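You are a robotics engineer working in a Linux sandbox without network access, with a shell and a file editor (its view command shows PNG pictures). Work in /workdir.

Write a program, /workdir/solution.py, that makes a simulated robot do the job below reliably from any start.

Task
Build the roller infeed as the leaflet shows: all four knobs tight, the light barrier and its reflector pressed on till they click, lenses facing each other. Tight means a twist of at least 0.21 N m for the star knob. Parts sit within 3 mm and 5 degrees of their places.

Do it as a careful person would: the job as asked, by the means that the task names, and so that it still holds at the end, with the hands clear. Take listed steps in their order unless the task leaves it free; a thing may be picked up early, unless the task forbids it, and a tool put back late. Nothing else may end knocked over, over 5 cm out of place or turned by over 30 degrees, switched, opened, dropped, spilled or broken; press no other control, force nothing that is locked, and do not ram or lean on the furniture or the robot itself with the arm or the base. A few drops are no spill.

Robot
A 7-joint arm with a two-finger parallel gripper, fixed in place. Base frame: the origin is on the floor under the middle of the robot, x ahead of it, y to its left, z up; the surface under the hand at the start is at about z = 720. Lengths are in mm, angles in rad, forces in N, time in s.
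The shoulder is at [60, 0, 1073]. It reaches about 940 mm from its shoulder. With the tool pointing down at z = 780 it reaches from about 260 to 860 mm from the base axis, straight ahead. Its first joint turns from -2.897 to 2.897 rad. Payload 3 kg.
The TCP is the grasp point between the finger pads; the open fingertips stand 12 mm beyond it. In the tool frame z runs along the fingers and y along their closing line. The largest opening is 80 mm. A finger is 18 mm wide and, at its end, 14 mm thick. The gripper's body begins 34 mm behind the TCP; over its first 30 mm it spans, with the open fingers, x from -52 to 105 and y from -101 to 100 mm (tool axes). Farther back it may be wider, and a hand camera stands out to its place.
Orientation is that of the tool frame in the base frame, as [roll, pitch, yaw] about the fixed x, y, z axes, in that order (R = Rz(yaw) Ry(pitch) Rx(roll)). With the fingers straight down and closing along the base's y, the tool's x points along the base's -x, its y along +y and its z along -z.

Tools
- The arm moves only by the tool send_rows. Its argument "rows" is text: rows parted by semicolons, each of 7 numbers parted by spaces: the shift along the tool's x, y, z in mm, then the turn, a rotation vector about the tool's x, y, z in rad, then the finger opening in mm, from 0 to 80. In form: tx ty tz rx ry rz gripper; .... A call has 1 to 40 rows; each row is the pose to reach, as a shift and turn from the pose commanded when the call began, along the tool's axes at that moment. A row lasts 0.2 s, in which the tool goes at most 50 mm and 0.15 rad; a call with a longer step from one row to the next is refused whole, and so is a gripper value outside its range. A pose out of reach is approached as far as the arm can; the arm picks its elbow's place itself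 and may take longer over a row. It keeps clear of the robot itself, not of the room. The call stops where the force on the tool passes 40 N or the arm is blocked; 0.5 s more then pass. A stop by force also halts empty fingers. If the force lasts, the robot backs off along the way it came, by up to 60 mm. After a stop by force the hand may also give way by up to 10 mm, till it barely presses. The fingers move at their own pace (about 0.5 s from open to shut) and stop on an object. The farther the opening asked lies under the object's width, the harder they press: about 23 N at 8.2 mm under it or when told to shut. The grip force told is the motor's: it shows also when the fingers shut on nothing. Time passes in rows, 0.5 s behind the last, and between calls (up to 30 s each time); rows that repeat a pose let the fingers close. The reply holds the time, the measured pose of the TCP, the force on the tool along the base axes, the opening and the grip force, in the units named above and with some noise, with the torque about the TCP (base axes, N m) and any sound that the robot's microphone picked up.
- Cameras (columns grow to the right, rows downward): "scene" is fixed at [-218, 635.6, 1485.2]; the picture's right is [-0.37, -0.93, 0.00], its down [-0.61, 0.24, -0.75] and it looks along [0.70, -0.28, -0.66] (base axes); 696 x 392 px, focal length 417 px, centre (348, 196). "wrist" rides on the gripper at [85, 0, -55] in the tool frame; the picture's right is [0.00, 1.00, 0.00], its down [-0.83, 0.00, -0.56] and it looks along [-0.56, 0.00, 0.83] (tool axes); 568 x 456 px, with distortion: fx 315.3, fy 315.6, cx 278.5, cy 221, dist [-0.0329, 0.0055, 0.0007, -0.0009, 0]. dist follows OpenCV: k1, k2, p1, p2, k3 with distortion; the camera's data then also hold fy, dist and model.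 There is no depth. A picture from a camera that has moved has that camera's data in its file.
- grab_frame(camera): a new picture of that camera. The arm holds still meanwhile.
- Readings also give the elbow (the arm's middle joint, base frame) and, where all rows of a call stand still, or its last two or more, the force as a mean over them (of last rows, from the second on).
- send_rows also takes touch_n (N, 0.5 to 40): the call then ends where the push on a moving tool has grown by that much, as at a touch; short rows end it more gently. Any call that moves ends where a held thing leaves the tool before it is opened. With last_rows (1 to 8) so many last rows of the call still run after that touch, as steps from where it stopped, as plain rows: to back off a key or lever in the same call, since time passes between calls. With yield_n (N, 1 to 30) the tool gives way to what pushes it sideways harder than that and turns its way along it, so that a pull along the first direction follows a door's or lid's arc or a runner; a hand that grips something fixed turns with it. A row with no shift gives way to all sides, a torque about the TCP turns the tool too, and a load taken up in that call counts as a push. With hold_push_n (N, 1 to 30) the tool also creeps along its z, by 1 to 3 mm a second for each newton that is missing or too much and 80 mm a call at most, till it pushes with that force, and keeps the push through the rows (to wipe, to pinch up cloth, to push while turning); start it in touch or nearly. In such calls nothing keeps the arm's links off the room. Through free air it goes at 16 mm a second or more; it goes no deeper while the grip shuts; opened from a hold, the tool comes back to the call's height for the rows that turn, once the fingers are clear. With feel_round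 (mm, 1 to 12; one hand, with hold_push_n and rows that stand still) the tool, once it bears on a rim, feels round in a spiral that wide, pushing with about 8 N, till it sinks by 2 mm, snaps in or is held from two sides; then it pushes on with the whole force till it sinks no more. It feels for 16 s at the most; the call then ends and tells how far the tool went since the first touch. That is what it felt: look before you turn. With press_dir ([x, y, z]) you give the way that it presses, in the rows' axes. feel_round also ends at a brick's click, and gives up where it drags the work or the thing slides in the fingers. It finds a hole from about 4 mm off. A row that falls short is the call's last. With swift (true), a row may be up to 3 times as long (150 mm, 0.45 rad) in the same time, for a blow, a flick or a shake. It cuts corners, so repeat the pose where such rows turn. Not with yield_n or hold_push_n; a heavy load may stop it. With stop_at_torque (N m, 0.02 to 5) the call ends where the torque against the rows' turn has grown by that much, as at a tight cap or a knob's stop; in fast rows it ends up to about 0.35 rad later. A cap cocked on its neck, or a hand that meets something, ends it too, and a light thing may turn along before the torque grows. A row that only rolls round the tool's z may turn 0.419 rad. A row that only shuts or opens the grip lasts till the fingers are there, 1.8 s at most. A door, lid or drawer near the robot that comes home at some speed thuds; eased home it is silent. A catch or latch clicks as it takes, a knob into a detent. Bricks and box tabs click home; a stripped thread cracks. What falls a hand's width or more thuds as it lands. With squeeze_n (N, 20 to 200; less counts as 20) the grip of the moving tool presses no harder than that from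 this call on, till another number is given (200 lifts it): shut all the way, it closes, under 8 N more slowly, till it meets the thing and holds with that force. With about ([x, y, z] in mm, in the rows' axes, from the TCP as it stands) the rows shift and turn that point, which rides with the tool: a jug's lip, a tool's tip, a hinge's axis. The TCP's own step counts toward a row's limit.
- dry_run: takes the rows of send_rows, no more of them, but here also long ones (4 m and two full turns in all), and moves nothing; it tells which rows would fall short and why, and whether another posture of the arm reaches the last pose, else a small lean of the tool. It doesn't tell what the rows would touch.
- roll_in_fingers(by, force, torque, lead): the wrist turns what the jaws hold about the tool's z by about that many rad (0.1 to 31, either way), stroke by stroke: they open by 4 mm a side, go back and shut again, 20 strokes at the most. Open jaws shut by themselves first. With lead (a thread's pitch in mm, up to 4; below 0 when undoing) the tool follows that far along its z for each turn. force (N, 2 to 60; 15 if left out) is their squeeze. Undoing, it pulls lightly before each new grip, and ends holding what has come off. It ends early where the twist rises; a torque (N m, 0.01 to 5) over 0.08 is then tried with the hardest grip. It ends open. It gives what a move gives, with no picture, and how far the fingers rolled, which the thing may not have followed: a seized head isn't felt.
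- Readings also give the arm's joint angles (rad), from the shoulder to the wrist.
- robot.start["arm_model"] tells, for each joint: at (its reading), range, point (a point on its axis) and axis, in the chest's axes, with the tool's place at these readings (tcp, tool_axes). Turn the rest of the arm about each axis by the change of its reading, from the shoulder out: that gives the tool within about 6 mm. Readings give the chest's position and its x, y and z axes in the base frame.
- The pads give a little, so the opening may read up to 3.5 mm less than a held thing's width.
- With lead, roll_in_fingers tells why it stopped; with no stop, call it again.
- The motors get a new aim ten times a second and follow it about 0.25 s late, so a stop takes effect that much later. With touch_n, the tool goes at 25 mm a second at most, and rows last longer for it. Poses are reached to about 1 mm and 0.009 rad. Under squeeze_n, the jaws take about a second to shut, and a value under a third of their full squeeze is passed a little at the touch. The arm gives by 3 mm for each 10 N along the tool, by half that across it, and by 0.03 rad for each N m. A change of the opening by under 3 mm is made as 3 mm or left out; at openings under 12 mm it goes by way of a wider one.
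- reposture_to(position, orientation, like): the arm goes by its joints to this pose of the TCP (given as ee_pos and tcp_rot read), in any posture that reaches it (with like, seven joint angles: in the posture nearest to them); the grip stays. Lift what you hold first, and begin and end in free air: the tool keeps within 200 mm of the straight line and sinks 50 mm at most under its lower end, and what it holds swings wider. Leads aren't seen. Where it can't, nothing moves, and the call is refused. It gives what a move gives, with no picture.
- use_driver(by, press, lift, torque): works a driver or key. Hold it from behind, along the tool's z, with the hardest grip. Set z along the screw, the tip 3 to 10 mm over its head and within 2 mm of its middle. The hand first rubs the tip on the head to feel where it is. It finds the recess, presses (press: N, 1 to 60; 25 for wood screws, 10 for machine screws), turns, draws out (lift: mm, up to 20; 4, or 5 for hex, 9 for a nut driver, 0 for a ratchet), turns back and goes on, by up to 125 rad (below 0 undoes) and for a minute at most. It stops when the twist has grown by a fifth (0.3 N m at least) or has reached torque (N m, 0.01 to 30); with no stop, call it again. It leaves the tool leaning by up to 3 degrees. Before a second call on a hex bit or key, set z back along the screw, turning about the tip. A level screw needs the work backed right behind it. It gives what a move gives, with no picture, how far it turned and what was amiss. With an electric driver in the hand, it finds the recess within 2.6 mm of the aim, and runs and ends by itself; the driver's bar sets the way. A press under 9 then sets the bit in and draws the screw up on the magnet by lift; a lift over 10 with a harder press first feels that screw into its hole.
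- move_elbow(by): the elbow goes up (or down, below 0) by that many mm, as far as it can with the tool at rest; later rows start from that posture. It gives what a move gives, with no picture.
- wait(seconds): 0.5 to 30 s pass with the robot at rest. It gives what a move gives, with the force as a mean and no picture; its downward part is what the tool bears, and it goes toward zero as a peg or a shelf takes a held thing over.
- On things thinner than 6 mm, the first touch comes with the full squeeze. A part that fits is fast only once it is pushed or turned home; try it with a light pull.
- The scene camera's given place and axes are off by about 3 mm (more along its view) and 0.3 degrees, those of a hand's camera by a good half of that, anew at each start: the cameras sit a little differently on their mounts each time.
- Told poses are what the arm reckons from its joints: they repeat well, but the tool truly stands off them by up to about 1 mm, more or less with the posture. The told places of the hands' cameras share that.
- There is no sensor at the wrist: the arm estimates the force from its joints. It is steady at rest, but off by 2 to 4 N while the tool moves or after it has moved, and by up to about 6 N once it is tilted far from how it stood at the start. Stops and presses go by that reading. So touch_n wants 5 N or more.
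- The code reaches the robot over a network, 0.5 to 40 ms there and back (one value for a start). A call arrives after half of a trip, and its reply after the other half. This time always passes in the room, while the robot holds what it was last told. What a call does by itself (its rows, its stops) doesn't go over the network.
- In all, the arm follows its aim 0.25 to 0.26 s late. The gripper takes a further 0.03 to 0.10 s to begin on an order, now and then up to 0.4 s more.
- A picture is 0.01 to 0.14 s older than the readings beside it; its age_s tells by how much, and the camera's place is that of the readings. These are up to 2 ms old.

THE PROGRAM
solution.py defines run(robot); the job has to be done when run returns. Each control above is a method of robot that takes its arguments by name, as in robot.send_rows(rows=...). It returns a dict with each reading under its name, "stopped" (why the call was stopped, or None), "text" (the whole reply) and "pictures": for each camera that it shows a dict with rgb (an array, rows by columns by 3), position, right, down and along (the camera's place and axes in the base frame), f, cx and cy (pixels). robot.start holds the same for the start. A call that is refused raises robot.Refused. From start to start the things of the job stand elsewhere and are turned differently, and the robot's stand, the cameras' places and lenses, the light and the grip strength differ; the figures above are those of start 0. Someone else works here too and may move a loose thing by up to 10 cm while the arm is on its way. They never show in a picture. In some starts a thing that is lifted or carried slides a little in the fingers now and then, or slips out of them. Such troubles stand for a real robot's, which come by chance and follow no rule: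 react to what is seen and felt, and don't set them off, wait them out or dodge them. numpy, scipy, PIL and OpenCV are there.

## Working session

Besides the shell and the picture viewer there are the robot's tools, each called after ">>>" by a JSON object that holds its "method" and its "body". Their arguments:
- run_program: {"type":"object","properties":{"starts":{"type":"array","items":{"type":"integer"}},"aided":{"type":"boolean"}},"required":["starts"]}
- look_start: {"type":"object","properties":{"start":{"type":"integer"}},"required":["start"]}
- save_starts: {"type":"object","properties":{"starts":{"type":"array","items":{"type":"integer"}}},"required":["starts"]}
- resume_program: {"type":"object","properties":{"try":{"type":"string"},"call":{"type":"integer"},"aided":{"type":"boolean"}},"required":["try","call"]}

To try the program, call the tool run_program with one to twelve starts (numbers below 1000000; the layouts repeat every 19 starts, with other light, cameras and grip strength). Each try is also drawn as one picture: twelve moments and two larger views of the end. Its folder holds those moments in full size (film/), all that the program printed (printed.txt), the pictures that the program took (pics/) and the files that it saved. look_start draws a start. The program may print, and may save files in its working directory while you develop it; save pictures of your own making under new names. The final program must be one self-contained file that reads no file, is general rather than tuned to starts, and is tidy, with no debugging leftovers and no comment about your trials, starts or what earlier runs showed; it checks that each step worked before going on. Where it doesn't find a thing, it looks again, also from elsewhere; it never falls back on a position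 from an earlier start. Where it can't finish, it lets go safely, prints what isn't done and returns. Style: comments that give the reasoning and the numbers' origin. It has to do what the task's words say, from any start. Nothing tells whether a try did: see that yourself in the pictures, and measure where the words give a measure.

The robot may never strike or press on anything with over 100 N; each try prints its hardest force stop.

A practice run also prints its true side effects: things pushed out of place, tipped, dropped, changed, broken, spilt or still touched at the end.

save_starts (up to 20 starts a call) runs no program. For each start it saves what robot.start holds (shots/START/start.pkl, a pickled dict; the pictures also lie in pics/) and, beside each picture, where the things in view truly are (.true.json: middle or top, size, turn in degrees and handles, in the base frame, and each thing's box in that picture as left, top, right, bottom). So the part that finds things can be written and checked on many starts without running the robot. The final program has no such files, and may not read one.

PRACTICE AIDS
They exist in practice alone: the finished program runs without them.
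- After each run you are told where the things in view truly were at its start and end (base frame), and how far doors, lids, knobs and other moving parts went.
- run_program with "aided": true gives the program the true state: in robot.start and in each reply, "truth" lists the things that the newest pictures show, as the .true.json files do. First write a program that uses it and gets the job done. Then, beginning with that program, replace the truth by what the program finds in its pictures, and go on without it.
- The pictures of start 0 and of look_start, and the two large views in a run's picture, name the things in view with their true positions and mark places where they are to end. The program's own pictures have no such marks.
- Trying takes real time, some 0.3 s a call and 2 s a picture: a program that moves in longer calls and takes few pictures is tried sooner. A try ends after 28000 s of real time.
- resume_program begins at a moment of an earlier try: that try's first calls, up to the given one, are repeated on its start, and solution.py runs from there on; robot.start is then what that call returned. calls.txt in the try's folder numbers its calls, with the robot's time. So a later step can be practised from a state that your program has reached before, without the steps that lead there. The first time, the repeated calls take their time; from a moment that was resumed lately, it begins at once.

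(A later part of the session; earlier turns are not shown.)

```bash
cd /workdir; cat src/60_job.py
```

```text
# ---------------------------------------------------------------------------
# The job.
# ---------------------------------------------------------------------------

TRIES = 16  # for one seat. A part needs up to three carries, and each slip as many again
IN_PLACE = 4.0  # mm. A part that isn't home stands at least 9 mm proud
LOBE = HALF / 5  # the jaws fit a knob's star at every such turn
KNOB_GRIP = 42.0  # the TCP over a knob's seat: the fingertips then pass over the rail's flange
# Squeezed so, the jaws slide over the lobes at about 0.5 N m: twice the task's twist, and
# well under what the thread bears.
KNOB_SQUEEZE = 25
KNOB_TWIST = 0.35  # N m: the task's 0.21, and what the arm's reading of it may be off by


def seat_of(part):
    return next(seat for seat in SEATS if seat.kind is part.kind)


class Job:
    def __init__(self, robot):
        self.bench = Bench(robot)
        self.arm = self.bench.arm
        self.part = self.hold = None  # what the hand holds, and how
        self.misses = 0  # the setbacks with this hold
        self.focus = None  # where the work is going on
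        self.blocked = []  # poses that the tool failed to get to
        self.strokes = []  # poses from which it has tried to drag a part

    def build(self):
        self.bench.explore()
        for seat in SEATS:
            self.fill(seat)

    def fill(self, seat):
        """Works on one seat till a picture shows its part in place, and it is fast where it should be."""
        bench, upset, self.blocked, self.strokes = self.bench, False, [], []
        for _ in range(TRIES):
            try:
                if upset:
                    self.recover()
                upset, part = False, self.occupant(seat)
                if part and (part.fast or seat.kind in (ROLLER, STOP, RAIL)):
                    bench.loose.remove(part)
                    bench.mounted.append(seat)
                    return
                if part and seat.kind is KNOB:
                    self.screw(part, seat)
                else:
                    self.carry(seat)
            except (Setback, bench.robot.Refused) as why:
                print(f"{seat.kind.name}: {why}")
                upset = True
        raise Setback(f"no try with the {seat.kind.name} worked")

    def occupant(self, seat):
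        """The part that sits in the seat, if any. A knob does once it stands on its stud."""
        T = self.bench.frame @ seat.pose
        for part in self.bench.loose:
            if part.kind is seat.kind and part is not self.part:
                off = inverse(T) @ part.pose
                if (np.hypot(*off[:2, 3]) < IN_PLACE and abs(off[2, 3]) < 9 and off[2, 2] > 0.99 if part.kind is KNOB
                        else part.kind.shape.apart(part.pose, T) < IN_PLACE):
                    return part
        return None

    def recover(self):
        """After a setback: keeps what the hand still holds, or else backs off and looks round."""
        arm = self.arm
        if self.part and self.grips():
            self.misses += 1
            if self.misses == 2:
                self.bench.check_frame(self.part, self.hold)
            return
        if self.part:
            self.bench.loose.remove(self.part)
            self.part, self.focus = None, arm.tool[:3, 3]
        elif arm.opening == 0:
            arm.set_jaws(arm.gap + 10)
        arm.back_off(touch_n=15)
        self.bench.search(self.focus)

    def grips(self):
        """Whether the opening suits the held width; the pads give by up to 3.5 mm."""
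        return max(1.2, self.hold.width - 4.5) < self.arm.gap < self.hold.width + 2.2

    # Choosing.

    def plan(self, parts, seat, least=0, spots=None):
        """(part, move) for the part that gets to the seat with the fewest stopovers, or None."""
        bench, relief = self.bench, functools.cache(self.bench.relief)
        spots = bench.spots if spots is None else spots
        for margin in MARGINS:
            planners = [Planner(seat, bench.frame, relief(part, margin), relief(part, MARGINS[0]), spots, self.blocked)
                        for part in parts]
            for stops, (part, planner) in itertools.product(range(least, 4), zip(parts, planners)):
                if move := planner.plan(part.pose, stops, planner.relief, self.hold if part is self.part else None):
                    return part, move
        return None

    def clearing(self, part, point):
        """The function that plans how a part gets out of the way round a point."""
        spots = self.bench.spots[np.linalg.norm(self.bench.spots - point[:2], axis=1) > 170]
        return lambda: self.plan([part], seat_of(part), 1, spots)

    def choose(self, seat):
        """The part to carry next, and the function that plans for it.

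        A part that the seat's own part would wall in is cleared away first, and so is one that
        leaves the hand no room. One that has fallen on the frame goes before its like.
        """
        bench, place = self.bench, apply(self.bench.frame, seat.pose[:3, 3])
        for part in bench.near(place, 150):
            if part.kind is not seat.kind:
                bench.mounted.append(seat)
                walled_in = not self.plan([part], seat_of(part))
                bench.mounted.pop()
                if walled_in and self.clearing(part, place)():
                    return part, self.clearing(part, place)
        parts = [p for p in bench.near(place) if p.kind is seat.kind]
        fallen = [p for p in parts if (np.abs(apply(inverse(bench.frame), p.middle)[:2]) < (155, 90)).all()]
        self.focus = parts[0].middle if parts else place
        if not parts:
            raise Setback("none is to be seen")
        if planned := self.plan(fallen, seat) or self.plan(parts, seat):
            return planned[0], lambda: self.plan([planned[0]], seat)
        for point in (parts[0].middle, place):
            for other in bench.near(point, 150):
                bench.loose.remove(other)
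                hinders = other is not parts[0] and self.plan(parts[:1], seat)
                bench.loose.append(other)
                if hinders and self.clearing(other, point)():
                    return other, self.clearing(other, point)
        return parts[0], lambda: self.plan(parts[:1], seat)  # a closer look may show more room

    # Carrying.

    def carry(self, seat):
        """Takes a part one carry nearer to its seat."""
        if self.part is None:
            move = self.take(*self.choose(seat))
            if move is None:
                return
        else:
            self.part.pose = self.arm.tool @ inverse(self.hold.pose)
            own = seat if seat.kind is self.part.kind else seat_of(self.part)
            planned = self.misses < 5 and self.plan([self.part], own, int(self.misses > 2 or own is not seat))
            if not planned:
                self.put_down()
                raise Setback("it had to be put down anyhow")
            move = planned[1]
        self.deliver(move, seat)

    def take(self, part, plan):
        """Looks at the part, plans, grips and lifts it. Returns the move, or None if the part holds fast."""
        bench, arm = self.bench, self.arm
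        self.focus = part.middle
        planned = plan()
        heading = bearing((part.pose @ planned[1].hold.coming)[:3, 1]) - QUARTER if planned else None
        views = [bench.look_at(part.middle, 190, 0.55, heading, part)]
        if not bench.confirm(part, views):
            raise Setback("it isn't where it was")
        if part.kind in (REFLECTOR, BARRIER):
            bench.read_marks(part, views[0])
        planned = plan()
        if not planned:
            if not self.blocked:
                self.drag(part, plan)
            self.blocked.clear()
            raise Setback("the hand has no room to take it")
        move = planned[1]
        arm.opening = move.take
        self.blocked.append(part.pose @ move.hold.coming)  # till the hand has got there
        tool = part.pose @ move.hold.coming
        back = bench.relief(margin=4).standoff(tool, move.take)
        bench.travel(tool @ shift(z=-back))
        views.append(bench.look())
        if bench.covered(part, views[-1].eye) < 0.6 and not bench.confirm(part, views):
            raise Setback("it isn't where it was")
        tool = part.pose @ move.hold.coming
        if arm.follow([*divided([arm.aim, tool @ shift(z=8 - back), tool], 5, 0.1), tool], touch_n=8):
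            arm.line(tool, 3, touch_n=8)  # the force reading drifts, so one touch may be false
        off = six_of(inverse(tool) @ arm.tool)
        if off[2] < -3:
            raise Setback("the hand met something on its way down")
        arm.set_jaws(0, squeeze_n=200)
        # The pads have centred the part and turned it flat to themselves.
        self.part, self.misses, part.doubts = part, 0, 0
        self.hold = move.hold._replace(pose=move.hold.pose @ nudge(off * [1, 0, 1, 0, 1, 0]))
        if not self.grips():
            self.part = None
            raise Setback("the jaws didn't close on it as they should")
        self.blocked.pop()
        return move if self.lift(14, move) else None

    def drag(self, part, plan):
        """Draws a part a stroke toward where there is a plan for it.

        That frees it from what it lies against, brings it within reach, or tips a rail from its flange
        onto its base.
        """
        start, relief = part.pose, self.bench.relief(part, 0)
        skin = apply(start, part.kind.shape.skin(3))
        top = skin[skin[:, 2] > skin[:, 2].max() - 1].mean(0)
        headings = [bearing(T[:3, np.abs(T[2, :3]).argmin()]) for T in (start, self.bench.frame)]
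        for far, heading, quarters in itertools.product((30, 90), headings, range(4)):
            way = turn(Z * (heading + quarters * QUARTER))[:3, 0]
            rooms = [relief.room(relief.tight, skin + by * way) for by in range(0, far + 1, 10)]
            if min(rooms) < min(rooms[0], 0) - 4 or part.kind is ROLLER and abs(way @ start[:3, 1]) > 0.5:
                continue  # something is in its way, or it would have to skid
            part.pose = shift(*far * way) @ start
            if part.kind is RAIL and way @ start[:3, 2] < -0.9:
                part.pose = RAIL.snapped(turned_about(start, apply(start, [0, -16, 0]), QUARTER * np.cross(Z, way)))[0]
            helps, part.pose = plan(), start
            if helps and self.stroke(part, top, way):
                return

    def stroke(self, part, point, way):
        """Presses the shut fingertips on a point of a part and draws them along by their own breadth.

        Returns whether there was room. A stroke that left the part where it was isn't made again.
        """
        arm, relief = self.arm, functools.cache(self.bench.relief)
        swings = sorted(np.arange(-3, 7) * HALF / 6, key=abs)
        for margin, lean, swing in itertools.product(MARGINS, (0, 0.4, -0.4, 0.8, -0.8), swings):
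            axes, room = down(radial(point) + swing, lean), relief(part, margin)
            tips = apply(axes, fingers(0).corners)
            tool = shift(*point - tips[tips[:, 2] < tips[:, 2].min() + 1].mean(0)) @ axes
            if not among(tool, self.strokes) and all(room.finger_room(T, 0, margin / 2 - 1) > 0 and room.admits(T)
                                                     for T in (tool, shift(*28 * way) @ tool)):
                self.strokes.append(tool)
                arm.set_jaws(0)
                self.bench.travel(shift(z=15) @ tool)
                arm.line(shift(z=-1) @ tool, 2, touch_n=8)
                if arm.tool[2, 3] < tool[2, 3] + 3:  # or else the hand has come down on something else
                    arm.press([*[arm.aim] * 5, *divided([arm.aim, shift(*28 * way) @ arm.aim], 2, 1)], 10)
                arm.back_off()
                return True
        return False

    def lift(self, by, move):
        """Lifts the held part with a light pull. If it holds fast, lets go and returns False."""
        arm, height = self.arm, self.arm.tool[2, 3]
        if arm.line(shift(z=by) @ arm.aim, 5, touch_n=12) and arm.tool[2, 3] < height + 6:
            self.part.fast = self.part.kind in (REFLECTOR, BARRIER)
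            self.release(self.arm.gap + 8, shift(z=height - arm.tool[2, 3]) @ arm.tool @ inverse(self.hold.pose))
            return False
        return True

    def release(self, opening, T):
        """Lets go of the part at T, backs off and checks that it stays there."""
        part, arm = self.part, self.arm
        part.pose, self.part, self.focus = T, None, T[:3, 3]
        arm.set_jaws(opening)
        arm.back_off(self.bench.relief(margin=4).standoff(arm.aim, opening))
        if not self.bench.confirm(part, [self.bench.look()]):
            raise Setback("it didn't stay as it was set down")

    def put_down(self):
        """Sets the held part down on open bench, however it sits in the fingers, and lets go."""
        bench, arm, part = self.bench, self.arm, self.part
        relief, load = bench.relief(part), carried(part.kind, self.hold)
        height = max(load[:, 2].max(), 15)
        for spot, swing in itertools.product(relief.handiest(bench.spots, arm.aim[:3, 3]), np.arange(-2, 3)):
            tool = shift(*spot, TABLE + height) @ down(radial([*spot, 0]) + MID_HEADING + 0.7 * swing)
            footprint = apply(tool, np.r_[load, fingers(80).skin(6)])
            if not relief.roomy[cells(footprint)].any() and relief.admits(tool):
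                bench.travel(shift(z=10) @ tool, part, self.hold)
                arm.line(shift(z=12 - height) @ tool, 3, touch_n=8)
                self.blocked.clear()
                return self.release(80, arm.tool @ inverse(self.hold.pose))
        raise Setback("no place to set it down")

    def see_hold(self, view):
        """Refits the part in the fingers, where it can only slide and turn flat on the pads.

        One view tells some of these moves poorly, so the hold stays nearly as it is unless another
        fits clearly better.
        """
        shape, tool, others = self.part.kind.shape, self.arm.tool, self.bench.things(self.part)
        T, ray = inverse(self.hold.pose), unit(self.part.middle - view.eye)
        across = unit(np.cross(tool[:3, 1], ray))
        sight = pose(self.part.middle, np.c_[across, np.cross(ray, across), ray])
        found = kept = fit([view], shape, tool @ T, (1, 0.4, 0.1, 0.004, 0.004, 0.004), sight, WIDE, others)
        if kept.tried < 15:
            return
        slides = [(shift(x), WIDE) for x in (0, 5, -5, 10, -10)]
        slides += [(turn(Y * angle) @ shift(z=z), COARSE) for angle in (0, 0.2, -0.2, 0.4, -0.4) for z in (0, 6)]
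        for slide, rounds in slides:
            slid = fit([view], shape, tool @ slide @ T, (2, 0.3, 2, 0.01, 0.1, 0.01), tool, rounds, others)
            slid = slid._replace(share=slid.share * min(1.25 * slid.tried / kept.tried, 1))
            if slid.share > max(found.share, kept.share + 0.1):
                found = slid
            if found.share > 0.9:  # no other can be clearly better
                break
        if found.share < FAIR:
            raise Setback("how it sits in the fingers can't be told")
        self.part.pose = found.pose
        self.hold = self.hold._replace(pose=inverse(found.pose) @ tool)

    def line_up(self, move):
        """Brings the held part just over its goal. Returns the goal as the last picture shows it."""
        bench, arm, part = self.bench, self.arm, self.part
        rise, goal = part.kind.rise + 4 if move.seated else 8, move.goal
        most_lean = part.kind.lean if move.seated else MOST_LEAN + 0.05
        relief = bench.relief(part, 0)
        self.blocked.append(goal @ self.hold.pose)  # till the hand has got there
        tool = goal @ self.hold.pose
        sag = apply(goal, part.kind.shape.corners)[:, 2].min() - apply(tool, carried(part.kind, self.hold))[:, 2].min()
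        bench.travel(shift(z=rise + sag) @ tool, part, self.hold)
        self.blocked.pop()
        for _ in range(4 if self.hold.firm else 0):  # a part that droops comes level as it is set down
            view, part.pose = bench.look(), arm.tool @ inverse(self.hold.pose)
            self.see_hold(view)
            if move.seated:
                goal = bench.frame_in(view) @ inverse(bench.frame) @ move.goal
            tool = goal @ self.hold.pose
            if angle_between(tool[:3, 2], -Z) > most_lean or not relief.admits(tool):
                raise Setback("it has turned in the fingers")
            off = part.kind.shape.apart(part.pose, shift(z=rise) @ goal)
            if arm.line(shift(z=rise) @ tool, 8, touch_n=15):
                raise Setback("it met something on its way down")
            if off < 2:
                break
        return goal

    def over(self, goal):
        """How far the held part stands over its goal."""
        return self.arm.tool[2, 3] - (goal @ self.hold.pose)[2, 3]

    def lower(self, goal, expected):
        """Lowers the held part till it touches, which should be about so far over its goal."""
        for _ in range(2):  # the force reading drifts, so one touch may be false
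            self.arm.line(shift(z=-5) @ goal @ self.hold.pose, 2, touch_n=6)
            if self.over(goal) < expected + IN_PLACE:
                break

    def feel_in(self, force):
        """Feels round for the way in, and pushes the part down it. Returns whether it clicked."""
        return self.arm.press([self.arm.aim] * 3, force, feel_round=3)

    def click_on(self, goal):
        """Presses a sensor onto its peg, which takes under 22 N. Returns whether it clicked."""
        if self.over(goal) > IN_PLACE and self.feel_in(22):
            return True
        centred = shift(z=self.over(goal)) @ goal @ self.hold.pose
        return self.over(goal) < IN_PLACE and self.arm.press([centred] * 10, 26)

    def deliver(self, move, seat):
        """Sets the held part down, or into its seat."""
        part, kind = self.part, self.part.kind
        if move.seated and kind is KNOB:
            headings = self.free_turn(part, seat)
            heading = bearing((move.goal @ self.hold.pose)[:3, 1]) - QUARTER
            move = move._replace(goal=move.goal @ turn(Z * (headings[0] - heading)))
        goal = self.line_up(move)
        if not move.seated:
            self.lower(goal, 1.5)
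            home = self.over(goal) < 6
        elif kind is KNOB:
            self.lower(goal, 6.5)
            home = self.start_thread(goal, headings)
        elif kind in (REFLECTOR, BARRIER):
            self.lower(goal, 11)
            part.fast = home = self.click_on(goal)
        else:
            self.lower(goal, 0)
            if self.over(goal) > IN_PLACE:
                self.feel_in(10)
            home = self.over(goal) < IN_PLACE
        if home:
            T = self.arm.tool @ inverse(self.hold.pose)
            self.release(move.leave, T if move.seated and kind is KNOB else goal)
        elif self.lift(kind.rise, move):
            if not move.seated:  # something unforeseen lies there
                self.blocked.append(goal @ self.hold.pose)
            raise Setback("it didn't go home")

    # The knobs.

    def free_turn(self, knob, seat):
        """The longest clockwise run of headings, a quarter lobe apart, at which the hand has room on this knob."""
        place = apply(self.bench.frame @ seat.pose, KNOB_GRIP * Z)
        headings = radial(place) + MID_HEADING - LOBE / 4 * np.arange(-16, 17)
        for margin in MARGINS:
            relief = self.bench.relief(knob, margin)
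            runs = itertools.groupby(headings, lambda heading: relief.admits(shift(*place) @ down(heading)))
            run = max((list(run) for free, run in runs if free), key=len, default=[])
            if len(run) > 8:
                return run[max(len(run) - 25, 0) // 2:][:25]
        raise Setback("the hand has no room to turn it")

    def twist(self, axis, angle, **options):
        """Turns the hand clockwise about an upright axis through a point."""
        arm = self.arm
        rows = [turned_about(arm.aim, axis, -Z * a) for a in spaced(0, angle, 0.14)[1:]]
        return arm.follow(rows, free=False, **options)

    def start_thread(self, goal, headings):
        """Gives the knob its first turn on the stud. Returns whether the thread has caught."""
        self.arm.set_jaws(0, squeeze_n=KNOB_SQUEEZE)
        self.twist(goal[:3, 3], headings[0] - headings[-1])
        return self.over(goal) < 9

    def see_star(self, knob, seat):
        """Refits a knob on its stud. Returns its height over its seat."""
        view, others, T = self.bench.look(), self.bench.things(knob), self.bench.frame @ seat.pose
        found = max((fit([view], KNOB.shape, T @ shift(z=z) @ turn(Z * k * 2 * LOBE / 3), (1, 1, 3, 0.01, 0.01, 0.3),
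                         others=others) for z in (0, 5) for k in range(3)), key=lambda f: f.share)
        if found.share < GOOD:
            raise Setback("it isn't on its stud")
        knob.pose = found.pose
        return found.pose[2, 3] - T[2, 3]

    def screw(self, knob, seat):
        """Runs the knob down its stud, stroke by stroke, till the twist rises and a firm stroke leaves it behind."""
        bench, arm = self.bench, self.arm
        headings, opening = self.free_turn(knob, seat), 46
        stroke = (len(headings) - 5) // 4 * LOBE
        place = apply(bench.frame @ seat.pose, KNOB_GRIP * Z)
        self.focus = place

        def start():
            return shift(*place) @ down(headings[0] - (headings[0] - bearing(knob.pose[:3, 1])) % LOBE)

        def turn_by(angle, **options):
            arm.follow(divided(sweep(arm.aim, start(), 10, 0.1), 10, 0.14))
            arm.line(start())
            arm.set_jaws(0, squeeze_n=KNOB_SQUEEZE)
            stopped = self.twist(place, angle, **options)
            arm.set_jaws(opening)
            return stopped

        arm.opening = opening
        bench.travel(shift(z=25) @ start())
        height = self.see_star(knob, seat)
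        arm.line(shift(z=25) @ start())
        if arm.line(start(), 5, touch_n=10):
            raise Setback("the hand met something on its way down")
        for _ in range(8):
            strokes = int((max(height, 0) + 1) * 2 * np.pi / stroke) + 1  # the pitch is 1 mm
            twisted = any(turn_by(stroke, stop_at_torque=KNOB_TWIST) for _ in range(strokes))
            self.see_star(knob, seat)
            before = knob.pose
            turn_by(0.7)
            height = self.see_star(knob, seat)
            followed = (0.28 - turn_of(inverse(before) @ knob.pose)[2]) % (2 * LOBE) - 0.28
            if twisted and followed < 0.5 and height < 1.5:
                knob.fast = True
                arm.back_off()
                return
        raise Setback("it doesn't get tight")

    # Leaving.

    def leave(self):
        """Sets down what is still held, and takes the hand clear."""
        arm = self.arm
        with contextlib.suppress(Setback):
            if self.part and self.grips():
                self.put_down()
        if arm.opening == 0:  # it must be let go where it is: gently, on whatever lies below
            if self.part and self.grips():
                arm.line(shift(z=TABLE - arm.aim[2, 3]) @ arm.aim, 5, touch_n=6)
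            arm.set_jaws(min(arm.gap + 10, 80))
            arm.back_off()
        self.bench.travel(aloft(radial(arm.aim[:3, 3])))


def run(robot):
    job = Job(robot)
    for step in (job.build, job.leave):
        try:
            step()
        except (Setback, robot.Refused) as why:
            print(f"Stopped: {why}.")
    undone = [seat.kind.name for seat in SEATS[len(job.bench.mounted):]]
    print("Not mounted: " + ", ".join(undone) + "." if undone else "The roller infeed is built.")
```

```bash
cd /workdir; cat src/50_bench.py
```

```text
# ---------------------------------------------------------------------------
# The bench: what is known to be where, and the looks that find it out.
# ---------------------------------------------------------------------------

class Part:
    """A part that isn't yet counted as mounted. `fast` once it is felt to be tight or clicked home."""

    def __init__(self, kind, T):
        self.kind, self.pose, self.fast = kind, kind.snapped(T)[0], False
        self.doubts = 0  # the looks that failed to bear its pose out

    @property
    def middle(self):
        return apply(self.pose, self.kind.shape.middle)


class Bench:
    def __init__(self, robot):
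        self.robot, self.arm, self.camera = robot, Arm(robot), Camera()
        self.frame = None
        self.loose, self.mounted = [], []  # parts; seats
        self.fixed = np.full(GRID_SIZE, TALLEST, np.float32)  # nothing is free before it is seen
        self.spots = None  # places 30 mm apart with bare bench all round
        self.swings = itertools.count(-1.2, 1.7)  # headings to search from; they never repeat

    def things(self, but=None):
        """(shape, pose) of all that is known, the frame first, but for one part."""
        if self.frame is None:
            return []
        return [(FRAME, self.frame), *((s.kind.shape, self.frame @ s.pose) for s in self.mounted),
                *((p.kind.shape, p.pose) for p in self.loose if p is not but)]

    def near(self, point, radius=np.inf):
        """The loose parts within that radius of a point, the nearest first."""
        ranked = sorted(self.loose, key=lambda part: np.linalg.norm(part.middle - point))
        return [part for part in ranked if np.linalg.norm(part.middle - point) < radius]

    def relief(self, but=None, margin=MARGINS[0]):
        return Relief(self.fixed, self.things(but), self.arm.linkage, margin)

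    def travel(self, goal, part=None, hold=None):
        """Goes to a pose over all that is in the way, perhaps carrying a part.

        A joint may run out on the direct way, or the wrist swing low. Then it starts afresh from high up.
        """
        arm, relief = self.arm, self.relief(part)
        load = np.zeros((0, 3)) if part is None else carried(part.kind, hold)

        def rows_to(end):
            way = relief.way(arm.aim, end, max(arm.gap, arm.opening), load)
            return [*divided(way, 20 if part else 40, 0.12), end]

        def safe(rows):
            path = arm.path(rows)
            return path and min(map(relief.arm_room, path)) > min(relief.arm_room(arm.joints), 0) - 10

        if not safe(rows := rows_to(goal)):
            arm.follow(rows_to(aloft(radial(goal[:3, 3]))))
            arm.straighten(0.1)
            if not safe(rows := rows_to(goal)):
                raise Setback("the arm doesn't get through along that way")
        arm.follow(rows)

    def look(self):
        arm = self.arm
        picture = self.robot.grab_frame(camera="wrist")["pictures"]["wrist"]
        return View(picture, self.camera, arm.tool, [(fingers(round(arm.gap), 2), arm.tool)])

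    def covered(self, part, eye):
        """The share of a part that other things hide from an eye."""
        return hidden(apply(part.pose, part.kind.shape.probes[0]), eye, self.things(part)).mean()

    def look_at(self, point, distance, pitch, heading=None, part=None):
        """A view of a point, as nearly as there is room from this distance, slant and heading.

        If there is a part to be seen, views in which little of it is hidden come first.
        """
        arm, relief = self.arm, self.relief()
        heading = radial(point) if heading is None else heading
        changes = itertools.product(np.arange(-6, 6) * HALF / 6, (0, 0.2, -0.2, 0.4, -0.4, 0.6), (1, 1.25, 1.6, 2))
        changes = sorted(changes, key=lambda c: abs(c[0]) + 2 * abs(c[1]) + 2 * c[2])
        for most_covered, (swing, tip, factor) in itertools.product((0.25, 0.5, 1), changes):
            axes = down(heading + swing, pitch + tip - angle_between(arm.camera[:3, 2], Z))
            camera = axes @ arm.camera
            eye = point - factor * distance * camera[:3, 2]
            if part and self.covered(part, eye) > most_covered:
                continue
            tool = shift(*(eye - camera[:3, 3])) @ axes
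            room = min(relief.finger_room(tool, gap, 2) for gap in (0, 28, 54, 80))  # the jaws open there
            if room > 20 and relief.body_room(tool) > 15 and relief.admits(tool):
                self.travel(tool)
                arm.straighten(0.3)
                if arm.opening < 80:
                    arm.set_jaws(80)
                return self.look()
        raise Setback("no room to look from")

    def facing(self):
        """The frame's place on the bench, with y away from the robot."""
        T = level(self.frame)
        return T if T[:3, 1] @ (T[:3, 3] - SHOULDER) > 0 else T @ turn(HALF * Z)

    def survey(self):
        """Views of the bench round the frame: a far row, which shows the leaflets, and a near one."""
        T = self.facing()
        columns = np.linspace(-400, 400, 5) * (1 if apply(inverse(T), self.arm.tool[:3, 3])[0] < 0 else -1)
        for x, y, distance, pitch in [*((x, 150, 480, 0.55) for x in columns),
                                      *((x, -140, 410, 0.15) for x in columns[::-1])]:
            yield self.look_at(apply(T, [x, y, 0]), distance, pitch)

    def beside(self, view):
        """A second view for stereo. The step slants, as stereo is blind to lines along it and print runs level."""
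        self.arm.line(shift(*view.told[:3, :3] @ [24, -20, 0]) @ self.arm.aim, 40)
        return self.look()

    def map_fixed(self, pairs):
        """Maps all that isn't a known thing, and where the bench is bare."""
        views, known = [left for left, _ in pairs], self.things()
        points = np.vstack([stereo(left, right, known) for left, right in pairs])
        points = points[points[:, 2] > TABLE + 15]
        points = points[bench_behind(views, points, known, 3) == 0]
        floor = np.c_[GRID.reshape(-1, 2), np.full(GRID[..., 0].size, TABLE)]
        bare = (bench_behind(views, floor, known) > 1).reshape(GRID_SIZE)
        leaflets, ashore = leaflet_heights(points, bare), inland(bare) > 120
        near = grown(leaflets, 60) > 0
        self.fixed = np.where(near, leaflets, clutter_heights(points[~near[cells(points)]], bare))
        for part in self.loose:
            if part.kind is ROLLER and part.middle[2] > TABLE + 18:
                # The board shows only in its rollers. It has six bays 50 mm apart, with ribs 10.5 mm high.
                across, along = np.abs(apply(inverse(part.pose), floor)[:, :2]).T.reshape(2, *GRID_SIZE)
                self.fixed = np.maximum(self.fixed, np.float32(10.5) * ((across < 38) & (along < 70)))
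                bare &= (across > 135) | (along > 85)
        # A part that is dropped scatters by some 10 cm, so none is set down nearer to the bench's edge.
        self.spots = GRID[::15, ::15][((grown(np.uint8(~bare), 26) == 0) & ashore)[::15, ::15]]

    def explore(self):
        """Finds the frame, and from there all else. The arm may hide it from the scene camera, so it steps aside."""
        for way in (None, 0.0, -1.2, 1.2, -0.6, 0.6):
            if way is not None:
                self.travel(aloft(way))
            view = View(self.robot.grab_frame(camera="scene")["pictures"]["scene"], Camera())
            view.camera.learn_tint([view])
            with contextlib.suppress(Setback):
                found = locate_frame([view], (shift(300, 0, TABLE), (1300, 1900, 56)), 7)  # all within reach
                if convincing(found, 55):
                    self.frame = found.pose
                    return self.take_stock()
        raise Setback("the frame isn't to be seen")

    def take_stock(self):
        """Calibrates the wrist camera on the roughly known frame, maps the bench and finds the parts."""
        self.camera.mount = np.eye(4)
        pairs = [(view, self.beside(view)) for view in self.survey()]
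        views = [left for left, _ in pairs]
        self.camera.learn_tint(views)
        self.frame = level(locate_frame(views, (self.facing(), (700, 600, 55)), 5).pose)
        self.map_fixed(pairs)
        middle = self.facing()[:3, 3]
        around = [self.look_at(middle, 260, 0.55, radial(middle) + swing) for swing in (-1.57, 0, 1.57, 3.0)]
        self.frame = calibrate(views, around, self.camera, self.frame)
        self.find_missing(views, self.whole())
        self.map_fixed(pairs)

    def whole(self):
        """The region in which the kit is laid out, with 10 cm to spare."""
        return self.facing() @ shift(40, -30), (1150, 720, 72)

    def missing(self, kind):
        return kind.count - sum(thing.kind is kind for thing in [*self.loose, *self.mounted])

    def find_missing(self, views, region, anyhow=False):
        """Adds the missing parts that these views show. Returns whether all are known now."""
        # A roller that falls on its like ends in the dip between two of them, 20 mm higher.
        dips = [[self.frame @ shift((a + b) / 2, y, 57.5) for y in range(-30, 31, 10)]
                for a, b in itertools.pairwise(SLOTS[:len(self.mounted)])]
        for kind in filter(self.missing, KINDS):
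            fits = locate(views, kind, region, self.things(), self.missing(kind), anyhow,
                          dips if anyhow and kind is ROLLER else ())
            self.loose += [Part(kind, found.pose) for found in fits]
        return not any(map(self.missing, KINDS))

    def bears(self, shape, T, others):
        """Whether a shape at T rests on something, rather than sinking into the bench or hanging in the air."""
        points = apply(T, shape.skin(6))
        return points[:, 2].min() > TABLE - 2 and (
            Relief.room(self.fixed, points) < 3
            or any(other.distance(apply(inverse(U), points)).min() < 4 for other, U in others))

    def confirm(self, part, views):
        """Refits a part to new views. Returns whether the last of them shows it there.

        One view tells depth poorly, and two may disagree by the arm's own error. So the freer a fit is,
        the more it must gain to be taken, in the last view too, and one that isn't borne comes last.
        """
        kind, shape, others = part.kind, part.kind.shape, self.things(part)

        def best(guesses, spread, handicap):
            fits = [fit(views, shape, T, spread, rounds=rounds, others=others) for T, rounds in guesses]
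            return max((((f.share + agreement(views[-1:], shape, f.pose, others).share) / 2 - handicap
                         - 0.2 * (not self.bears(shape, f.pose, others)), f.pose) for f in fits),
                       key=lambda pair: pair[0])

        guesses = [(part.pose, WIDE), (part.pose, COARSE)]
        doubles = [] if kind.double is None else [part.pose @ kind.double]
        free = best(guesses + [(T, WIDE) for T in doubles], (8, 8, 4, 0.05, 0.05, 0.3), 0.09)
        guesses += [(T, WIDE) for U in (free[1], *doubles) for T in kind.snapped(U, 3)[:-1][:3]]
        flat = best(guesses, (8, 8, 0.02, 0.0003, 0.0003, 0.3), 0.03)
        kept = best([(part.pose, FINE[1:])], (1, 1, 0.02, 0.0003, 0.0003, 0.03), 0)
        _, T = max(kept, flat, free, key=lambda pair: pair[0])
        least = FAIR if shape.apart(T, part.pose) < 1.5 else GOOD
        if not credible(views[-1:], shape, agreement(views[-1:], shape, T, others), others, least):
            part.doubts += 1
            return False
        part.pose = T
        return True

    def assembly(self):
        """The frame with what is mounted on it. The knobs are left out, as they end at any turn."""
        return Assembly([(FRAME, np.eye(4)), *((s.kind.shape, s.pose) for s in self.mounted if s.kind is not KNOB)])

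    def fit_frame(self, views, T, spread, rounds):
        others = [(shape, U) for shape, U in self.things()[1:len(self.mounted) + 1] if shape is KNOB.shape]
        others += [(part.kind.shape, part.pose) for part in self.loose]
        return fit(views, self.assembly(), T, spread, rounds=rounds, others=others)

    def frame_in(self, view):
        """The frame's pose as one close view shows it, which cancels the errors of arm and camera there."""
        found = self.fit_frame([view], self.frame, (1, 1, 0.5, 0.002, 0.002, 0.005), FINE)
        if found.share < FAIR:
            raise Setback("the frame isn't where it was")
        return found.pose

    def follow_frame(self, views):
        """Refits the frame if these views show enough of it, and searches round it if it has been pushed."""
        spread = (5, 5, 0.02, 0.0001, 0.0001, 0.04)
        fits = [self.fit_frame(views, self.frame, spread, WIDE)]
        if fits[0].share < GOOD and fits[0].tried > 150:
            fits += [self.fit_frame(views, T, spread, WIDE) for T in pushed_poses(views, self.assembly(), self.frame)]
        found = max(fits, key=lambda f: f.share * (f.tried > 350))
        if found.tried > 350 and found.share > GOOD:
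            self.frame = found.pose

    def check_frame(self, part, hold):
        """Looks for the frame from high up, with a part in the hand."""
        views = []
        for side in (-0.2, 0.2):
            self.travel(aloft(radial(self.frame[:3, 3]) + side), part, hold)
            views.append(self.look())
            views[-1].blinds.append((part.kind.shape, self.arm.tool @ inverse(hold.pose)))
        self.follow_frame(views)

    def review(self, views):
        """Refits the frame. Forgets the parts that these views ought to show but don't, or that are in doubt."""
        self.follow_frame(views)
        for part in list(self.loose):
            bulk, others = apply(part.pose, part.kind.shape.probes[0]), self.things(part)
            shown = {view: (view.within(view.project(bulk), 10) & ~view.hidden(bulk, others)).mean() for view in views}
            showing = sorted((view for view in views if shown[view] > 0.6), key=shown.get)
            if part.doubts > 1 or showing and not self.confirm(part, showing):
                self.loose.remove(part)

    def search(self, point):
        """Brings what is known up to date round a place where something went wrong; if need be, everywhere."""
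        if self.search_round(point):
            return
        views = list(self.survey())
        self.review(views)
        if not self.find_missing(views, self.whole()):
            self.search_round(self.frame[:3, 3])

    def search_round(self, point):
        point = np.r_[point[:2], TABLE]
        swings = sorted(wrap(next(self.swings) - MID_HEADING) + MID_HEADING for _ in range(3))
        views = [self.look_at(point + 30 * Z, 280, 0.5, radial(point) + swing) for swing in swings]
        self.review(views)
        return (self.find_missing(views, (shift(*point), (480, 480, 72)))
                or self.find_missing(views, (level(self.frame), (390, 220, 120)), anyhow=True)
                or self.find_missing(views, (shift(*point), (420, 420, 120)), anyhow=True))

    def read_marks(self, part, view):
        """Turns a sensor's pose so that its lens and socket are where they are seen."""
        kind, axes = part.kind, part.pose[:3, :3]
        doubts = [part.pose @ flip for flip in kind.alike]
        heading = bearing(axes[:, 2] if abs(axes[2, 2]) < 0.7 else axes[:, 1])
        against = np.zeros(len(doubts))
        for swing in (0, HALF, QUARTER, -QUARTER, None):
            against += [not marks_agree(view, kind, T, self.things(part)) for T in doubts]
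            least, second = np.sort(against)[:2]
            if second > 2 * least or swing is None and second > least:
                part.pose = doubts[against.argmin()]
                return
            if swing is not None:
                view = self.look_at(part.middle, 170, 0.7, heading + swing, part)
        raise Setback("its lens and socket can't be told")
```

```bash
cd /workdir; cat src/40_arm.py src/45_plan.py
```

```text
# ---------------------------------------------------------------------------
# The hand and the arm.
# ---------------------------------------------------------------------------

@functools.cache
def fingers(gap, margin=0):
    """Both fingers in the tool's axes, fattened by a margin. They flare toward the body."""
    inner, outer, half = gap / 2 - margin / 2, gap / 2 + 14 + margin, 9.5 + margin
    side = np.array([(inner, 12.5), (outer, 12.5), (outer, -8), (outer + 12, -25), (outer + 12, -40),
                     (inner + 8, -40), (inner + 8, -22), (inner, -11)])
    return Shape("black", Prism(side, -half, half, "x"), Prism(side * [-1, 1], -half, half, "x"))


# The body, its plug, the camera on its bracket, and the arm's last link. The outer sizes are the
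# task's; the rest is measured from the hand's outline in the scene camera.
BODY = Shape("metal", box(-22, 22, -101, 101, -60, -34), box(-32, 32, -101, 101, -100, -46),
             box(-52, -22, -17, 17, -84, -41),
             Prism([(-84, 20), (-64, 20), (-64, 75), (-52, 97), (-72, 109), (-88, 90)], -26, 26, "y"),
             Prism(circle(55, facets=12), -260, -100))
LINK_RADIUS = 60.0  # of the wrist and the forearm
# Headings are counted from the radial direction. The last joint is at mid-range at this one.
MID_HEADING = 0.785
HOVER = 35.0  # the hand comes and goes along its z for this far
HALF_STEP = np.array([0.5, 0.5, 0.5, 0.0045, 0.0045, 0.0045])  # the task: poses are reached to 1 mm and 0.009 rad


def down(heading, lean=0.0):
    """The tool pointing down with its camera behind it, then leaned toward the heading."""
    return turn(Z * heading) @ turn(-Y * lean) @ pose(axes=np.diag([-1.0, 1, -1]))


def radial(point):
    return bearing(np.asarray(point)[:3] - SHOULDER)


def polar(T):
    """A tool pose as radius, bearing, height, tilt (two) and heading.

    Straight lines in these numbers go round the robot, and never through the last joint's stop.
    """
    way = radial(T[:3, 3])
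    local = turn(-Z * way) @ pose(axes=T[:3, :3])
    tilt = unit(np.cross(-Z, local[:3, 2])) * angle_between(-Z, local[:3, 2])
    heading = wrap(bearing(-(turn(-tilt) @ local)[:3, 0]) - MID_HEADING) + MID_HEADING
    return np.array([np.linalg.norm((T[:3, 3] - SHOULDER)[:2]), way, T[2, 3], *tilt[:2], heading])


def from_polar(numbers):
    radius, way, height, tilt_x, tilt_y, heading = numbers
    return (shift(*SHOULDER[:2], height) @ turn(Z * way) @ shift(radius) @ turn([tilt_x, tilt_y, 0])
            @ down(heading))


def aloft(way):
    """An easy pose at that bearing, higher than anything on the bench."""
    return from_polar([480, way, TABLE + 360, 0, 0, 0])


def sweep(start, goal, mm, rad):
    """Poses from start to goal, both included, about so far apart."""
    a, b = polar(start), polar(goal)
    step = b - a
    length = np.linalg.norm([step[0], step[1] * max(a[0], b[0]), step[2]])
    count = int(max(length / mm, (np.linalg.norm(step[3:]) + abs(step[1])) / rad)) + 1
    return [from_polar(numbers) for numbers in np.linspace(a, b, count + 1)]


def divided(poses, mm, rad):
    """The way through these poses in even rows of at most that length, without the first pose."""
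    steps = [six_of(inverse(a) @ b) for a, b in zip(poses, poses[1:])]
    ends = np.cumsum([0, *(max(np.linalg.norm(s[:3]) / mm, np.linalg.norm(s[3:]) / rad, 1e-6) for s in steps)])
    rows = []
    for at in spaced(0, ends[-1], 1)[1:]:
        k = min(np.searchsorted(ends, at), len(steps)) - 1
        rows.append(poses[k] @ nudge(steps[k] * (at - ends[k]) / (ends[k + 1] - ends[k])))
    return rows


def among(tool, others):
    """Whether a pose of the tool is about the same as one of the others."""
    return any((np.abs(six_of(inverse(U) @ tool)) < (15, 15, 15, 0.15, 0.15, 0.15)).all() for U in others)


def within_reach(tools):
    """A quick first test. By the arm's model, the wrist lies 207 mm behind the TCP and 88 mm off the
    tool's axis, and gets 720 mm from the shoulder."""
    shoulder = np.einsum("nij,ni->nj", tools[:, :3, :3], SHOULDER - tools[:, :3, 3])
    return np.hypot(np.hypot(shoulder[:, 0], shoulder[:, 1]) - 88, shoulder[:, 2] + 207) < 720


class Linkage:
    """The arm's joints, to tell beforehand where a way leads them."""

    def __init__(self, start):
        model = start["arm_model"]
        chest = pose(start["chest position"], np.transpose(start["chest axes"]))
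        self.points, self.axes = apply(chest, model["point"]), unit(model["axis"]) @ chest[:3, :3].T
        self.at, self.range = np.array(model["at"]), np.array(model["range"])
        self.range[3, 0] = 0.47  # the elbow is stretched here, as its links are cranked
        self.tool = chest @ pose(model["tcp"], Rotation.from_matrix(np.transpose(model["tool_axes"])).as_matrix())

    def place(self, joints):
        """The tool's pose, and a point on each joint's axis and its direction."""
        T, lines = np.eye(4), []
        turns = Rotation.from_rotvec(self.axes * (joints - self.at)[:, None]).as_matrix()
        for turned, point, axis in zip(turns, self.points, self.axes):
            lines.append((apply(T, point), T[:3, :3] @ axis))
            T = T @ pose(point - turned @ point, turned)
        return T @ self.tool, *map(np.array, zip(*lines))

    def track(self, joints, poses, margin):
        """The joints at each pose, or None if one comes within the margin of its limit.

        Like the robot, it takes the least change of the joints for each step.
        """
        low = np.minimum(self.range[:, 0] + margin, joints - 0.02)  # a joint that is past it may come back
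        high = np.maximum(self.range[:, 1] - margin, joints + 0.02)
        path = []
        for goal in [*poses, poses[-1], poses[-1]]:
            tool, points, axes = self.place(joints)
            J = np.c_[np.cross(axes, tool[:3, 3] - points) / 1000, axes].T
            miss = np.r_[(goal[:3, 3] - tool[:3, 3]) / 1000, turn_of(goal @ inverse(tool))]
            joints = joints + J.T @ np.linalg.solve(J @ J.T + 1e-5 * np.eye(6), miss)
            if (joints < low).any() or (joints > high).any():
                return None
            path.append(joints)
        return path if np.linalg.norm(miss) < 0.002 else None

    def posture(self, tool):
        """The joints for this pose with the elbow up, or None if the arm can't keep it with ease."""
        joints = np.array([radial(tool[:3, 3]), 0.4, 0, 1.9, 0, HALF - 2.3, -polar(tool)[5]])
        joints = joints.clip(self.range[:, 0] + 0.17, self.range[:, 1] - 0.17)
        path = self.track(joints, sweep(self.place(joints)[0], tool, 60, 0.2), 0.15)
        return path and path[-1]

    def wrist(self, joints):
        """Middles of balls that cover the wrist, with its bulge to the left, and the forearm."""
        _, points, axes = self.place(joints)
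        return np.r_[[points[5] + 65 * axes[5]], np.linspace(points[5], points[3], 6)]


class Arm:
    """Moves the robot through poses, and keeps its last readings."""

    def __init__(self, robot):
        self.robot, self.linkage = robot, Linkage(robot.start)
        self.note(robot.start)
        self.aim, self.opening = self.tool, 80.0
        self.camera = inverse(self.tool) @ told_pose(robot.start["pictures"]["wrist"])

    def note(self, reply):
        self.reply, self.gap, self.joints = reply, reply["finger_gap"], np.array(reply["joint angles"])
        self.tool = pose(reply["ee_pos"], Rotation.from_euler("xyz", reply["tcp_rot"]).as_matrix())

    def do(self, control, **arguments):
        """A control after which the robot aims at where it stands. Returns the reply's text."""
        self.note(control(**arguments))
        self.aim = self.tool
        return self.reply["text"]

    def follow(self, poses, free=True, **options):
        """One row for each pose. Returns whether a touch or twist that was asked for ended them.

        The robot's true aim lies within half a step of its resolution from where it stands, but only
        if the hand is `free`: what it grips may hold it off its aim.
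        """
        for first in range(0, len(poses), 40):
            batch = poses[first:first + 40]
            rows = ";".join(" ".join(f"{n:.4f}" for n in (*six_of(inverse(self.aim) @ T), self.opening))
                            for T in batch)
            text = self.do(self.robot.send_rows, rows=rows, **options)
            stopped = self.reply["stopped"] or ""
            if "left the tool" in stopped:
                raise Setback("the part slipped out of the fingers")
            if "asked" in stopped:
                return True
            if "hold_push_n" not in options:
                if stopped or "out of reach" in text:
                    raise Setback(stopped or "out of reach")
                miss = six_of(inverse(self.tool) @ batch[-1])
                self.aim = self.tool @ nudge(miss.clip(-HALF_STEP, HALF_STEP) if free else miss)
        return False

    def line(self, goal, mm=20, **options):
        """Straight to a pose. The last row is repeated, as the arm follows late."""
        return self.follow([*divided([self.aim, goal], mm, 0.13), goal], **options)

    def press(self, poses, force, **options):
        """Follows poses while it pushes straight down with that force, then eases off. Returns whether it clicked."""
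        self.follow(poses, hold_push_n=force, press_dir=(-self.aim[2, :3]).tolist(), **options)
        clicked = "snap" in self.reply["text"].partition("heard")[2]
        if not self.reply["stopped"]:  # the aim lies deeper than the hand, by a measured 0.45 mm a newton
            self.aim = shift(z=-0.45 * self.reply["force"][2]) @ self.tool
            self.line(self.tool, free=False)
        return clicked

    def set_jaws(self, opening, **options):
        self.opening = opening
        self.follow([self.aim] * 3, free=False, **options)

    def path(self, poses):
        """The joints at each of these poses, or None if the arm can't follow them from where it is."""
        return self.linkage.track(self.joints, poses, 0.04)

    def back_off(self, by=HOVER, **options):
        """Draws the open hand back along its z, or straight up where the arm is too short for that."""
        back = self.aim @ shift(z=-by)
        self.line(back if self.path(divided([self.aim, back], 8, 1)) else shift(z=by) @ self.aim, 8, **options)

    def straighten(self, drift):
        """Undoes a drift of the elbow to one side of more than so many rad; the plans count on it being up."""
        joints = self.linkage.posture(self.aim)
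        if joints is not None and np.abs(joints - self.joints).max() > drift:
            self.do(self.robot.reposture_to, position=self.aim[:3, 3].tolist(), like=joints.tolist(),
                    orientation=Rotation.from_matrix(self.aim[:3, :3]).as_euler("xyz").tolist())


# ---------------------------------------------------------------------------
# Planning: where the hand has room, how to hold a part, and where to set it down for a new hold.
# ---------------------------------------------------------------------------

class Relief:
    """The heights of the fixed things and of some (shape, pose), and the room that they leave."""

    def __init__(self, fixed, things, linkage, margin):
        self.linkage, self.margin, self.fixed, self.tight = linkage, margin, fixed, fixed.copy()
        for shape, T in things:
            points = apply(T, shape.skin(1.4))
            np.maximum.at(self.tight, cells(points), points[:, 2] - TABLE)
        self.roomy, self.wide = grown(self.tight, margin), grown(self.tight, LINK_RADIUS)

    @staticmethod
    def room(heights, points):
        return (points[:, 2] - TABLE - heights[cells(points)]).min(initial=np.inf)

    def body_room(self, tool):
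        """The room under the hand beyond the margin. Its rounded edges give it 3 mm more than BODY."""
        return self.room(self.roomy, apply(tool, BODY.skin(10))) + 3 - self.margin

    def finger_room(self, tool, gap, margin):
        return self.room(self.tight, apply(tool, fingers(round(gap), margin).skin(3)))

    def arm_room(self, joints):
        return self.room(self.wide, self.linkage.wrist(joints)) - LINK_RADIUS

    def standoff(self, tool, gap):
        """How far back along its z the hand must be to go straight up or down past all things."""
        for by in HOVER + np.arange(0, 80, 10):
            back = tool @ shift(z=-by)
            if self.finger_room(back, gap, 5) > 0 and self.body_room(back) > 0:
                return by
        return HOVER

    def handiest(self, spots, point):
        """The spots in order: near the point, at an easy reach, and with nothing high round them.

        The fixed things count more, and from farther off, as stereo gives their heights only roughly.
        """
        stretch = (np.abs(np.linalg.norm(spots - SHOULDER[:2], axis=1) - 520) - 100).clip(0)
        crowding = (2 * self.wide + 10 * grown(self.fixed.clip(0, 50), 60))[cells(spots)]
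        return spots[np.argsort(np.linalg.norm(spots - point[:2], axis=1) + 4 * stretch + crowding)]

    def admits(self, tool):
        """Whether the arm reaches this pose, with room for all but the fingers."""
        joints = self.linkage.posture(tool) if self.body_room(tool) > 0 else None
        return joints is not None and self.arm_room(joints) > 0

    def way(self, start, goal, gap, load):
        """Poses from start to goal, raised over what lies between. `load` is held: points in the tool's axes.

        They keep low, since a part that falls from higher up bounces and rolls farther.
        """
        hand, poses = np.vstack([BODY.skin(10), fingers(round(gap), 2).skin(6)]), sweep(start, goal, 10, 0.06)
        need = np.array([max(15 - self.room(self.roomy, apply(T, hand)), 6 - self.room(self.roomy, apply(T, load)), 0)
                         for T in poses])
        apart = np.abs(np.subtract.outer(*[np.arange(len(poses))] * 2))
        lift = (need - 8 * (apart - 3).clip(0)).max(1)  # ramps, level for 3 steps since rows cut corners
        return [start, *(shift(z=up) @ T for up, T in zip(lift, poses)), goal]


# The tool's pose in the part's axes: as it comes to take the part, and once the jaws are shut.
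Hold = collections.namedtuple("Hold", "coming pose width cost firm")
# One carry: the openings to take the part and to let it go, its pose then, and whether that is its seat.
Move = collections.namedtuple("Move", "hold take goal leave seated")
# How much wider than the part the jaws open, and the margin asked for round the fingers then.
# The last is for the rollers, whose gaps are barely wider than a finger.
SLACKS = ((16, 2), (10, 0), (6, -3))
MARGINS = (8, 4, 0)  # round the hand's body; the narrow ones serve only where nothing else does
MOST_LEAN = 1.1  # beyond it the hand's plug comes down on the bench


@functools.cache
def holds_of(kind):
    """Every pinch, from both sides, at every 15 degrees about its closing line, and at every depth."""
    holds = []
    for pinch, side, step, slant in itertools.product(kind.pinches, (1, -1), range(24), kind.slants):
        y, z = side * pinch.across, X if abs(pinch.across[2]) > 0.9 else -Z
        T, leaned = pose(pinch.point, np.c_[np.cross(y, z), y, z]), turn(Y * step * HALF / 12)
        holds += [Hold(*(U @ leaned @ shift(z=-short) for U in (T @ turn(X * slant), T)),
                       pinch.width, pinch.cost + short / 8, pinch.firm) for short in pinch.shorts]
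    return holds


def carried(kind, hold):
    """Points on a held part in the tool's axes, also where it would come to if it slid and tipped on the pads."""
    held, tip = apply(inverse(hold.pose), kind.shape.skin(6)), 0.25 if hold.firm else 0.6
    return np.vstack([held, *(apply(turn(Y * angle) @ shift(z=8), held) for angle in (tip, -tip))])


@functools.cache
def clears_part(kind, index):
    """Whether the open hand keeps off the part that it is to hold."""
    hold = holds_of(kind)[index]
    points = apply(inverse(hold.pose), kind.shape.skin(6))
    return min(BODY.distance(points).min() - 3, fingers(round(hold.width) + 5).distance(points).min()) > 0


def awkwardness(tools, widths, most_lean):
    """A cost for each pose of the tool; infinite where it leans too far, is out of reach or meets the bench.

    Slanted fingers may start nearer to the bench, as the lower one rises while it shuts.
    """
    up, height = tools[:, 2, :3], tools[:, 2, 3] - TABLE
    lean, slant = np.arccos(-up[:, 2].clip(-1, 1)), np.abs(up[:, 1])
    tips = height + 12.5 * up[:, 2] - 9 * np.abs(up[:, 0]) - (widths / 2 + 15) * slant
    body = height + (up @ BODY.corners.T).min(1)
    fine = (lean < most_lean) & (slant < 0.65) & (tips > 2.4 - 8 * slant) & (body > 6) & within_reach(tools)
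    return np.where(fine, 1.5 * lean + 3 * slant, np.inf)


def twists(tools):
    """About how far the last joint stands from mid-range at each pose of the tool."""
    out = tools[:, :2, 3] - SHOULDER[:2]
    return wrap(np.arctan2(tools[:, 1, 1], tools[:, 0, 1]) - np.arctan2(out[:, 1], out[:, 0]) - QUARTER - MID_HEADING)


class Planner:
    """Finds the next carry that brings one part nearer to its seat.

    Where the part lies and at its seat, the hand must do with `relief`. Stopovers are a free choice,
    so they have to leave `ample` room.
    """

    def __init__(self, seat, frame, relief, ample, spots, blocked):
        self.kind, self.frame, self.spots, self.blocked = seat.kind, frame, spots, blocked
        self.relief, self.ample = relief, ample
        self.seats = [frame @ seat.pose @ twin for twin in seat.kind.twins]
        self.takes = {}  # the opening, or None, for each pose of the part and hold that has been tried
        self.dead_ends = set()  # stopovers from which no plan leads on

    def opening(self, tool, width, relief):
        """The widest opening with which the hand can come to this pose round a part, or None."""
        if among(tool, self.blocked) or relief.finger_room(tool, width + 1, -3) < 0:  # the jaws must shut freely
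            return None
        back = tool @ shift(z=-HOVER)
        for slack, margin in SLACKS:
            gap = min(width + slack, 80)
            if min(relief.finger_room(U, gap, margin) for U in (tool, back)) > 0.5:
                return gap if relief.admits(tool) and relief.admits(back) else None
        return None

    def options(self, T, goals, seating, relief, held):
        """(hold, opening, goal) for the holds that can take the part at T, the cheapest first."""
        holds = [held] if held else holds_of(self.kind)
        comings, poses, widths, costs, _ = map(np.array, zip(*holds))
        most_lean = self.kind.lean if seating else MOST_LEAN
        costs = costs / 2 + [awkwardness(goal @ poses, widths, most_lean) for goal in goals]
        if not held:
            costs += awkwardness(T @ comings, widths, MOST_LEAN) + 0.05 * np.abs(twists(T @ comings))
        if seating:
            costs += [0.1 * np.abs(twists(goal @ poses) - twists(T @ poses)) for goal in goals]

        for flat in np.argsort(costs, axis=None, kind="stable")[:np.isfinite(costs).sum()]:
            k, index = divmod(flat, len(holds))
            key = T.tobytes(), index
            if not held and key not in self.takes:
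                gap = self.opening(T @ comings[index], widths[index], relief)
                self.takes[key] = gap if gap and clears_part(self.kind, index) else None
            if held or self.takes[key]:
                yield holds[index], None if held else self.takes[key], goals[k]

    def stopovers(self, T, rest, hold):
        """Poses on free spots in which the part rests that way: the handiest and least turned first."""
        if self.kind is STOP and abs(rest[2, 1]) > 0.9:
            yield from self.leanings(rest)
            return
        yaw = bearing((T @ hold.pose)[:3, 1]) - bearing((rest @ hold.pose)[:3, 1])
        skin, used = self.kind.shape.skin(6), []
        for spot in self.ample.handiest(self.spots, T[:3, 3])[:120]:
            if all(np.linalg.norm(spot - other) > 50 for other in used):  # one next to those would do no better
                poses = [shift(*spot) @ turn(Z * (yaw + swing)) @ rest
                         for swing in sorted(np.radians(np.arange(-150, 181, 30)), key=abs)]
                poses = [U for U in poses if not self.ample.roomy[cells(apply(U, skin))].any()]
                used += [spot] * (len(poses) > 6)
                yield from poses

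    def leanings(self, rest):
        """On its narrow tongue the end stop would topple, so it is leaned on the side of the frame."""
        tilt = 0.04  # just short of tipping it, as the smooth tongue slides out under a steeper lean
        foot = FRAME.corners[:, 1].max() + STOP.shape.corners[:, 0].max() + tilt * BEAM_TOP
        for x, side, way in itertools.product((0, 40, -40, 80, -80, 120, -120), (0, HALF), (QUARTER, -QUARTER)):
            T = self.frame @ turn(Z * side) @ shift(x, foot)
            U = T @ turn(X * tilt) @ turn(Z * (way - bearing(rest[:3, 0]))) @ shift(z=-TABLE) @ rest
            if Relief.room(self.ample.tight, apply(U, STOP.shape.skin(3)) + 3 * T[:3, 1]) > -2:
                yield U

    def plan(self, T, stops, relief, held=None):
        """The first carry of a way to the seat with so many stopovers, or None. The hand may have a hold already."""
        if stops == 0:
            for hold, take, goal in self.options(T, self.seats, True, relief, held):
                if leave := self.opening(goal @ hold.pose, hold.width, self.relief):
                    return Move(hold, take, goal, leave, True)
            return None
        rests = {tuple((rest.pose @ twin)[2].round(2)): shift(z=TABLE) @ rest.pose @ twin
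                 for rest in self.kind.rests if rest.stops < stops for twin in self.kind.twins}
        tried = set()  # attitudes of the hand on the part, each with a rest; another depth seldom does better
        for hold, take, rest in self.options(T, list(rests.values()), False, relief, held):
            attitude = tuple(np.r_[hold.coming[:3, :3].ravel(), rest[2, :3]].round(2))
            if attitude not in tried:
                tried.add(attitude)
                free = ((U, self.opening(U @ hold.pose, hold.width, self.ample)) for U in self.stopovers(T, rest, hold))
                for goal, leave in itertools.islice(((U, gap) for U, gap in free if gap), 60):
                    if (goal.tobytes(), stops) not in self.dead_ends and self.plan(goal, stops - 1, self.ample):
                        return Move(hold, take, goal, leave, False)
                    self.dead_ends.add((goal.tobytes(), stops))
            if len(tried) == 10:
                break
        return None
```

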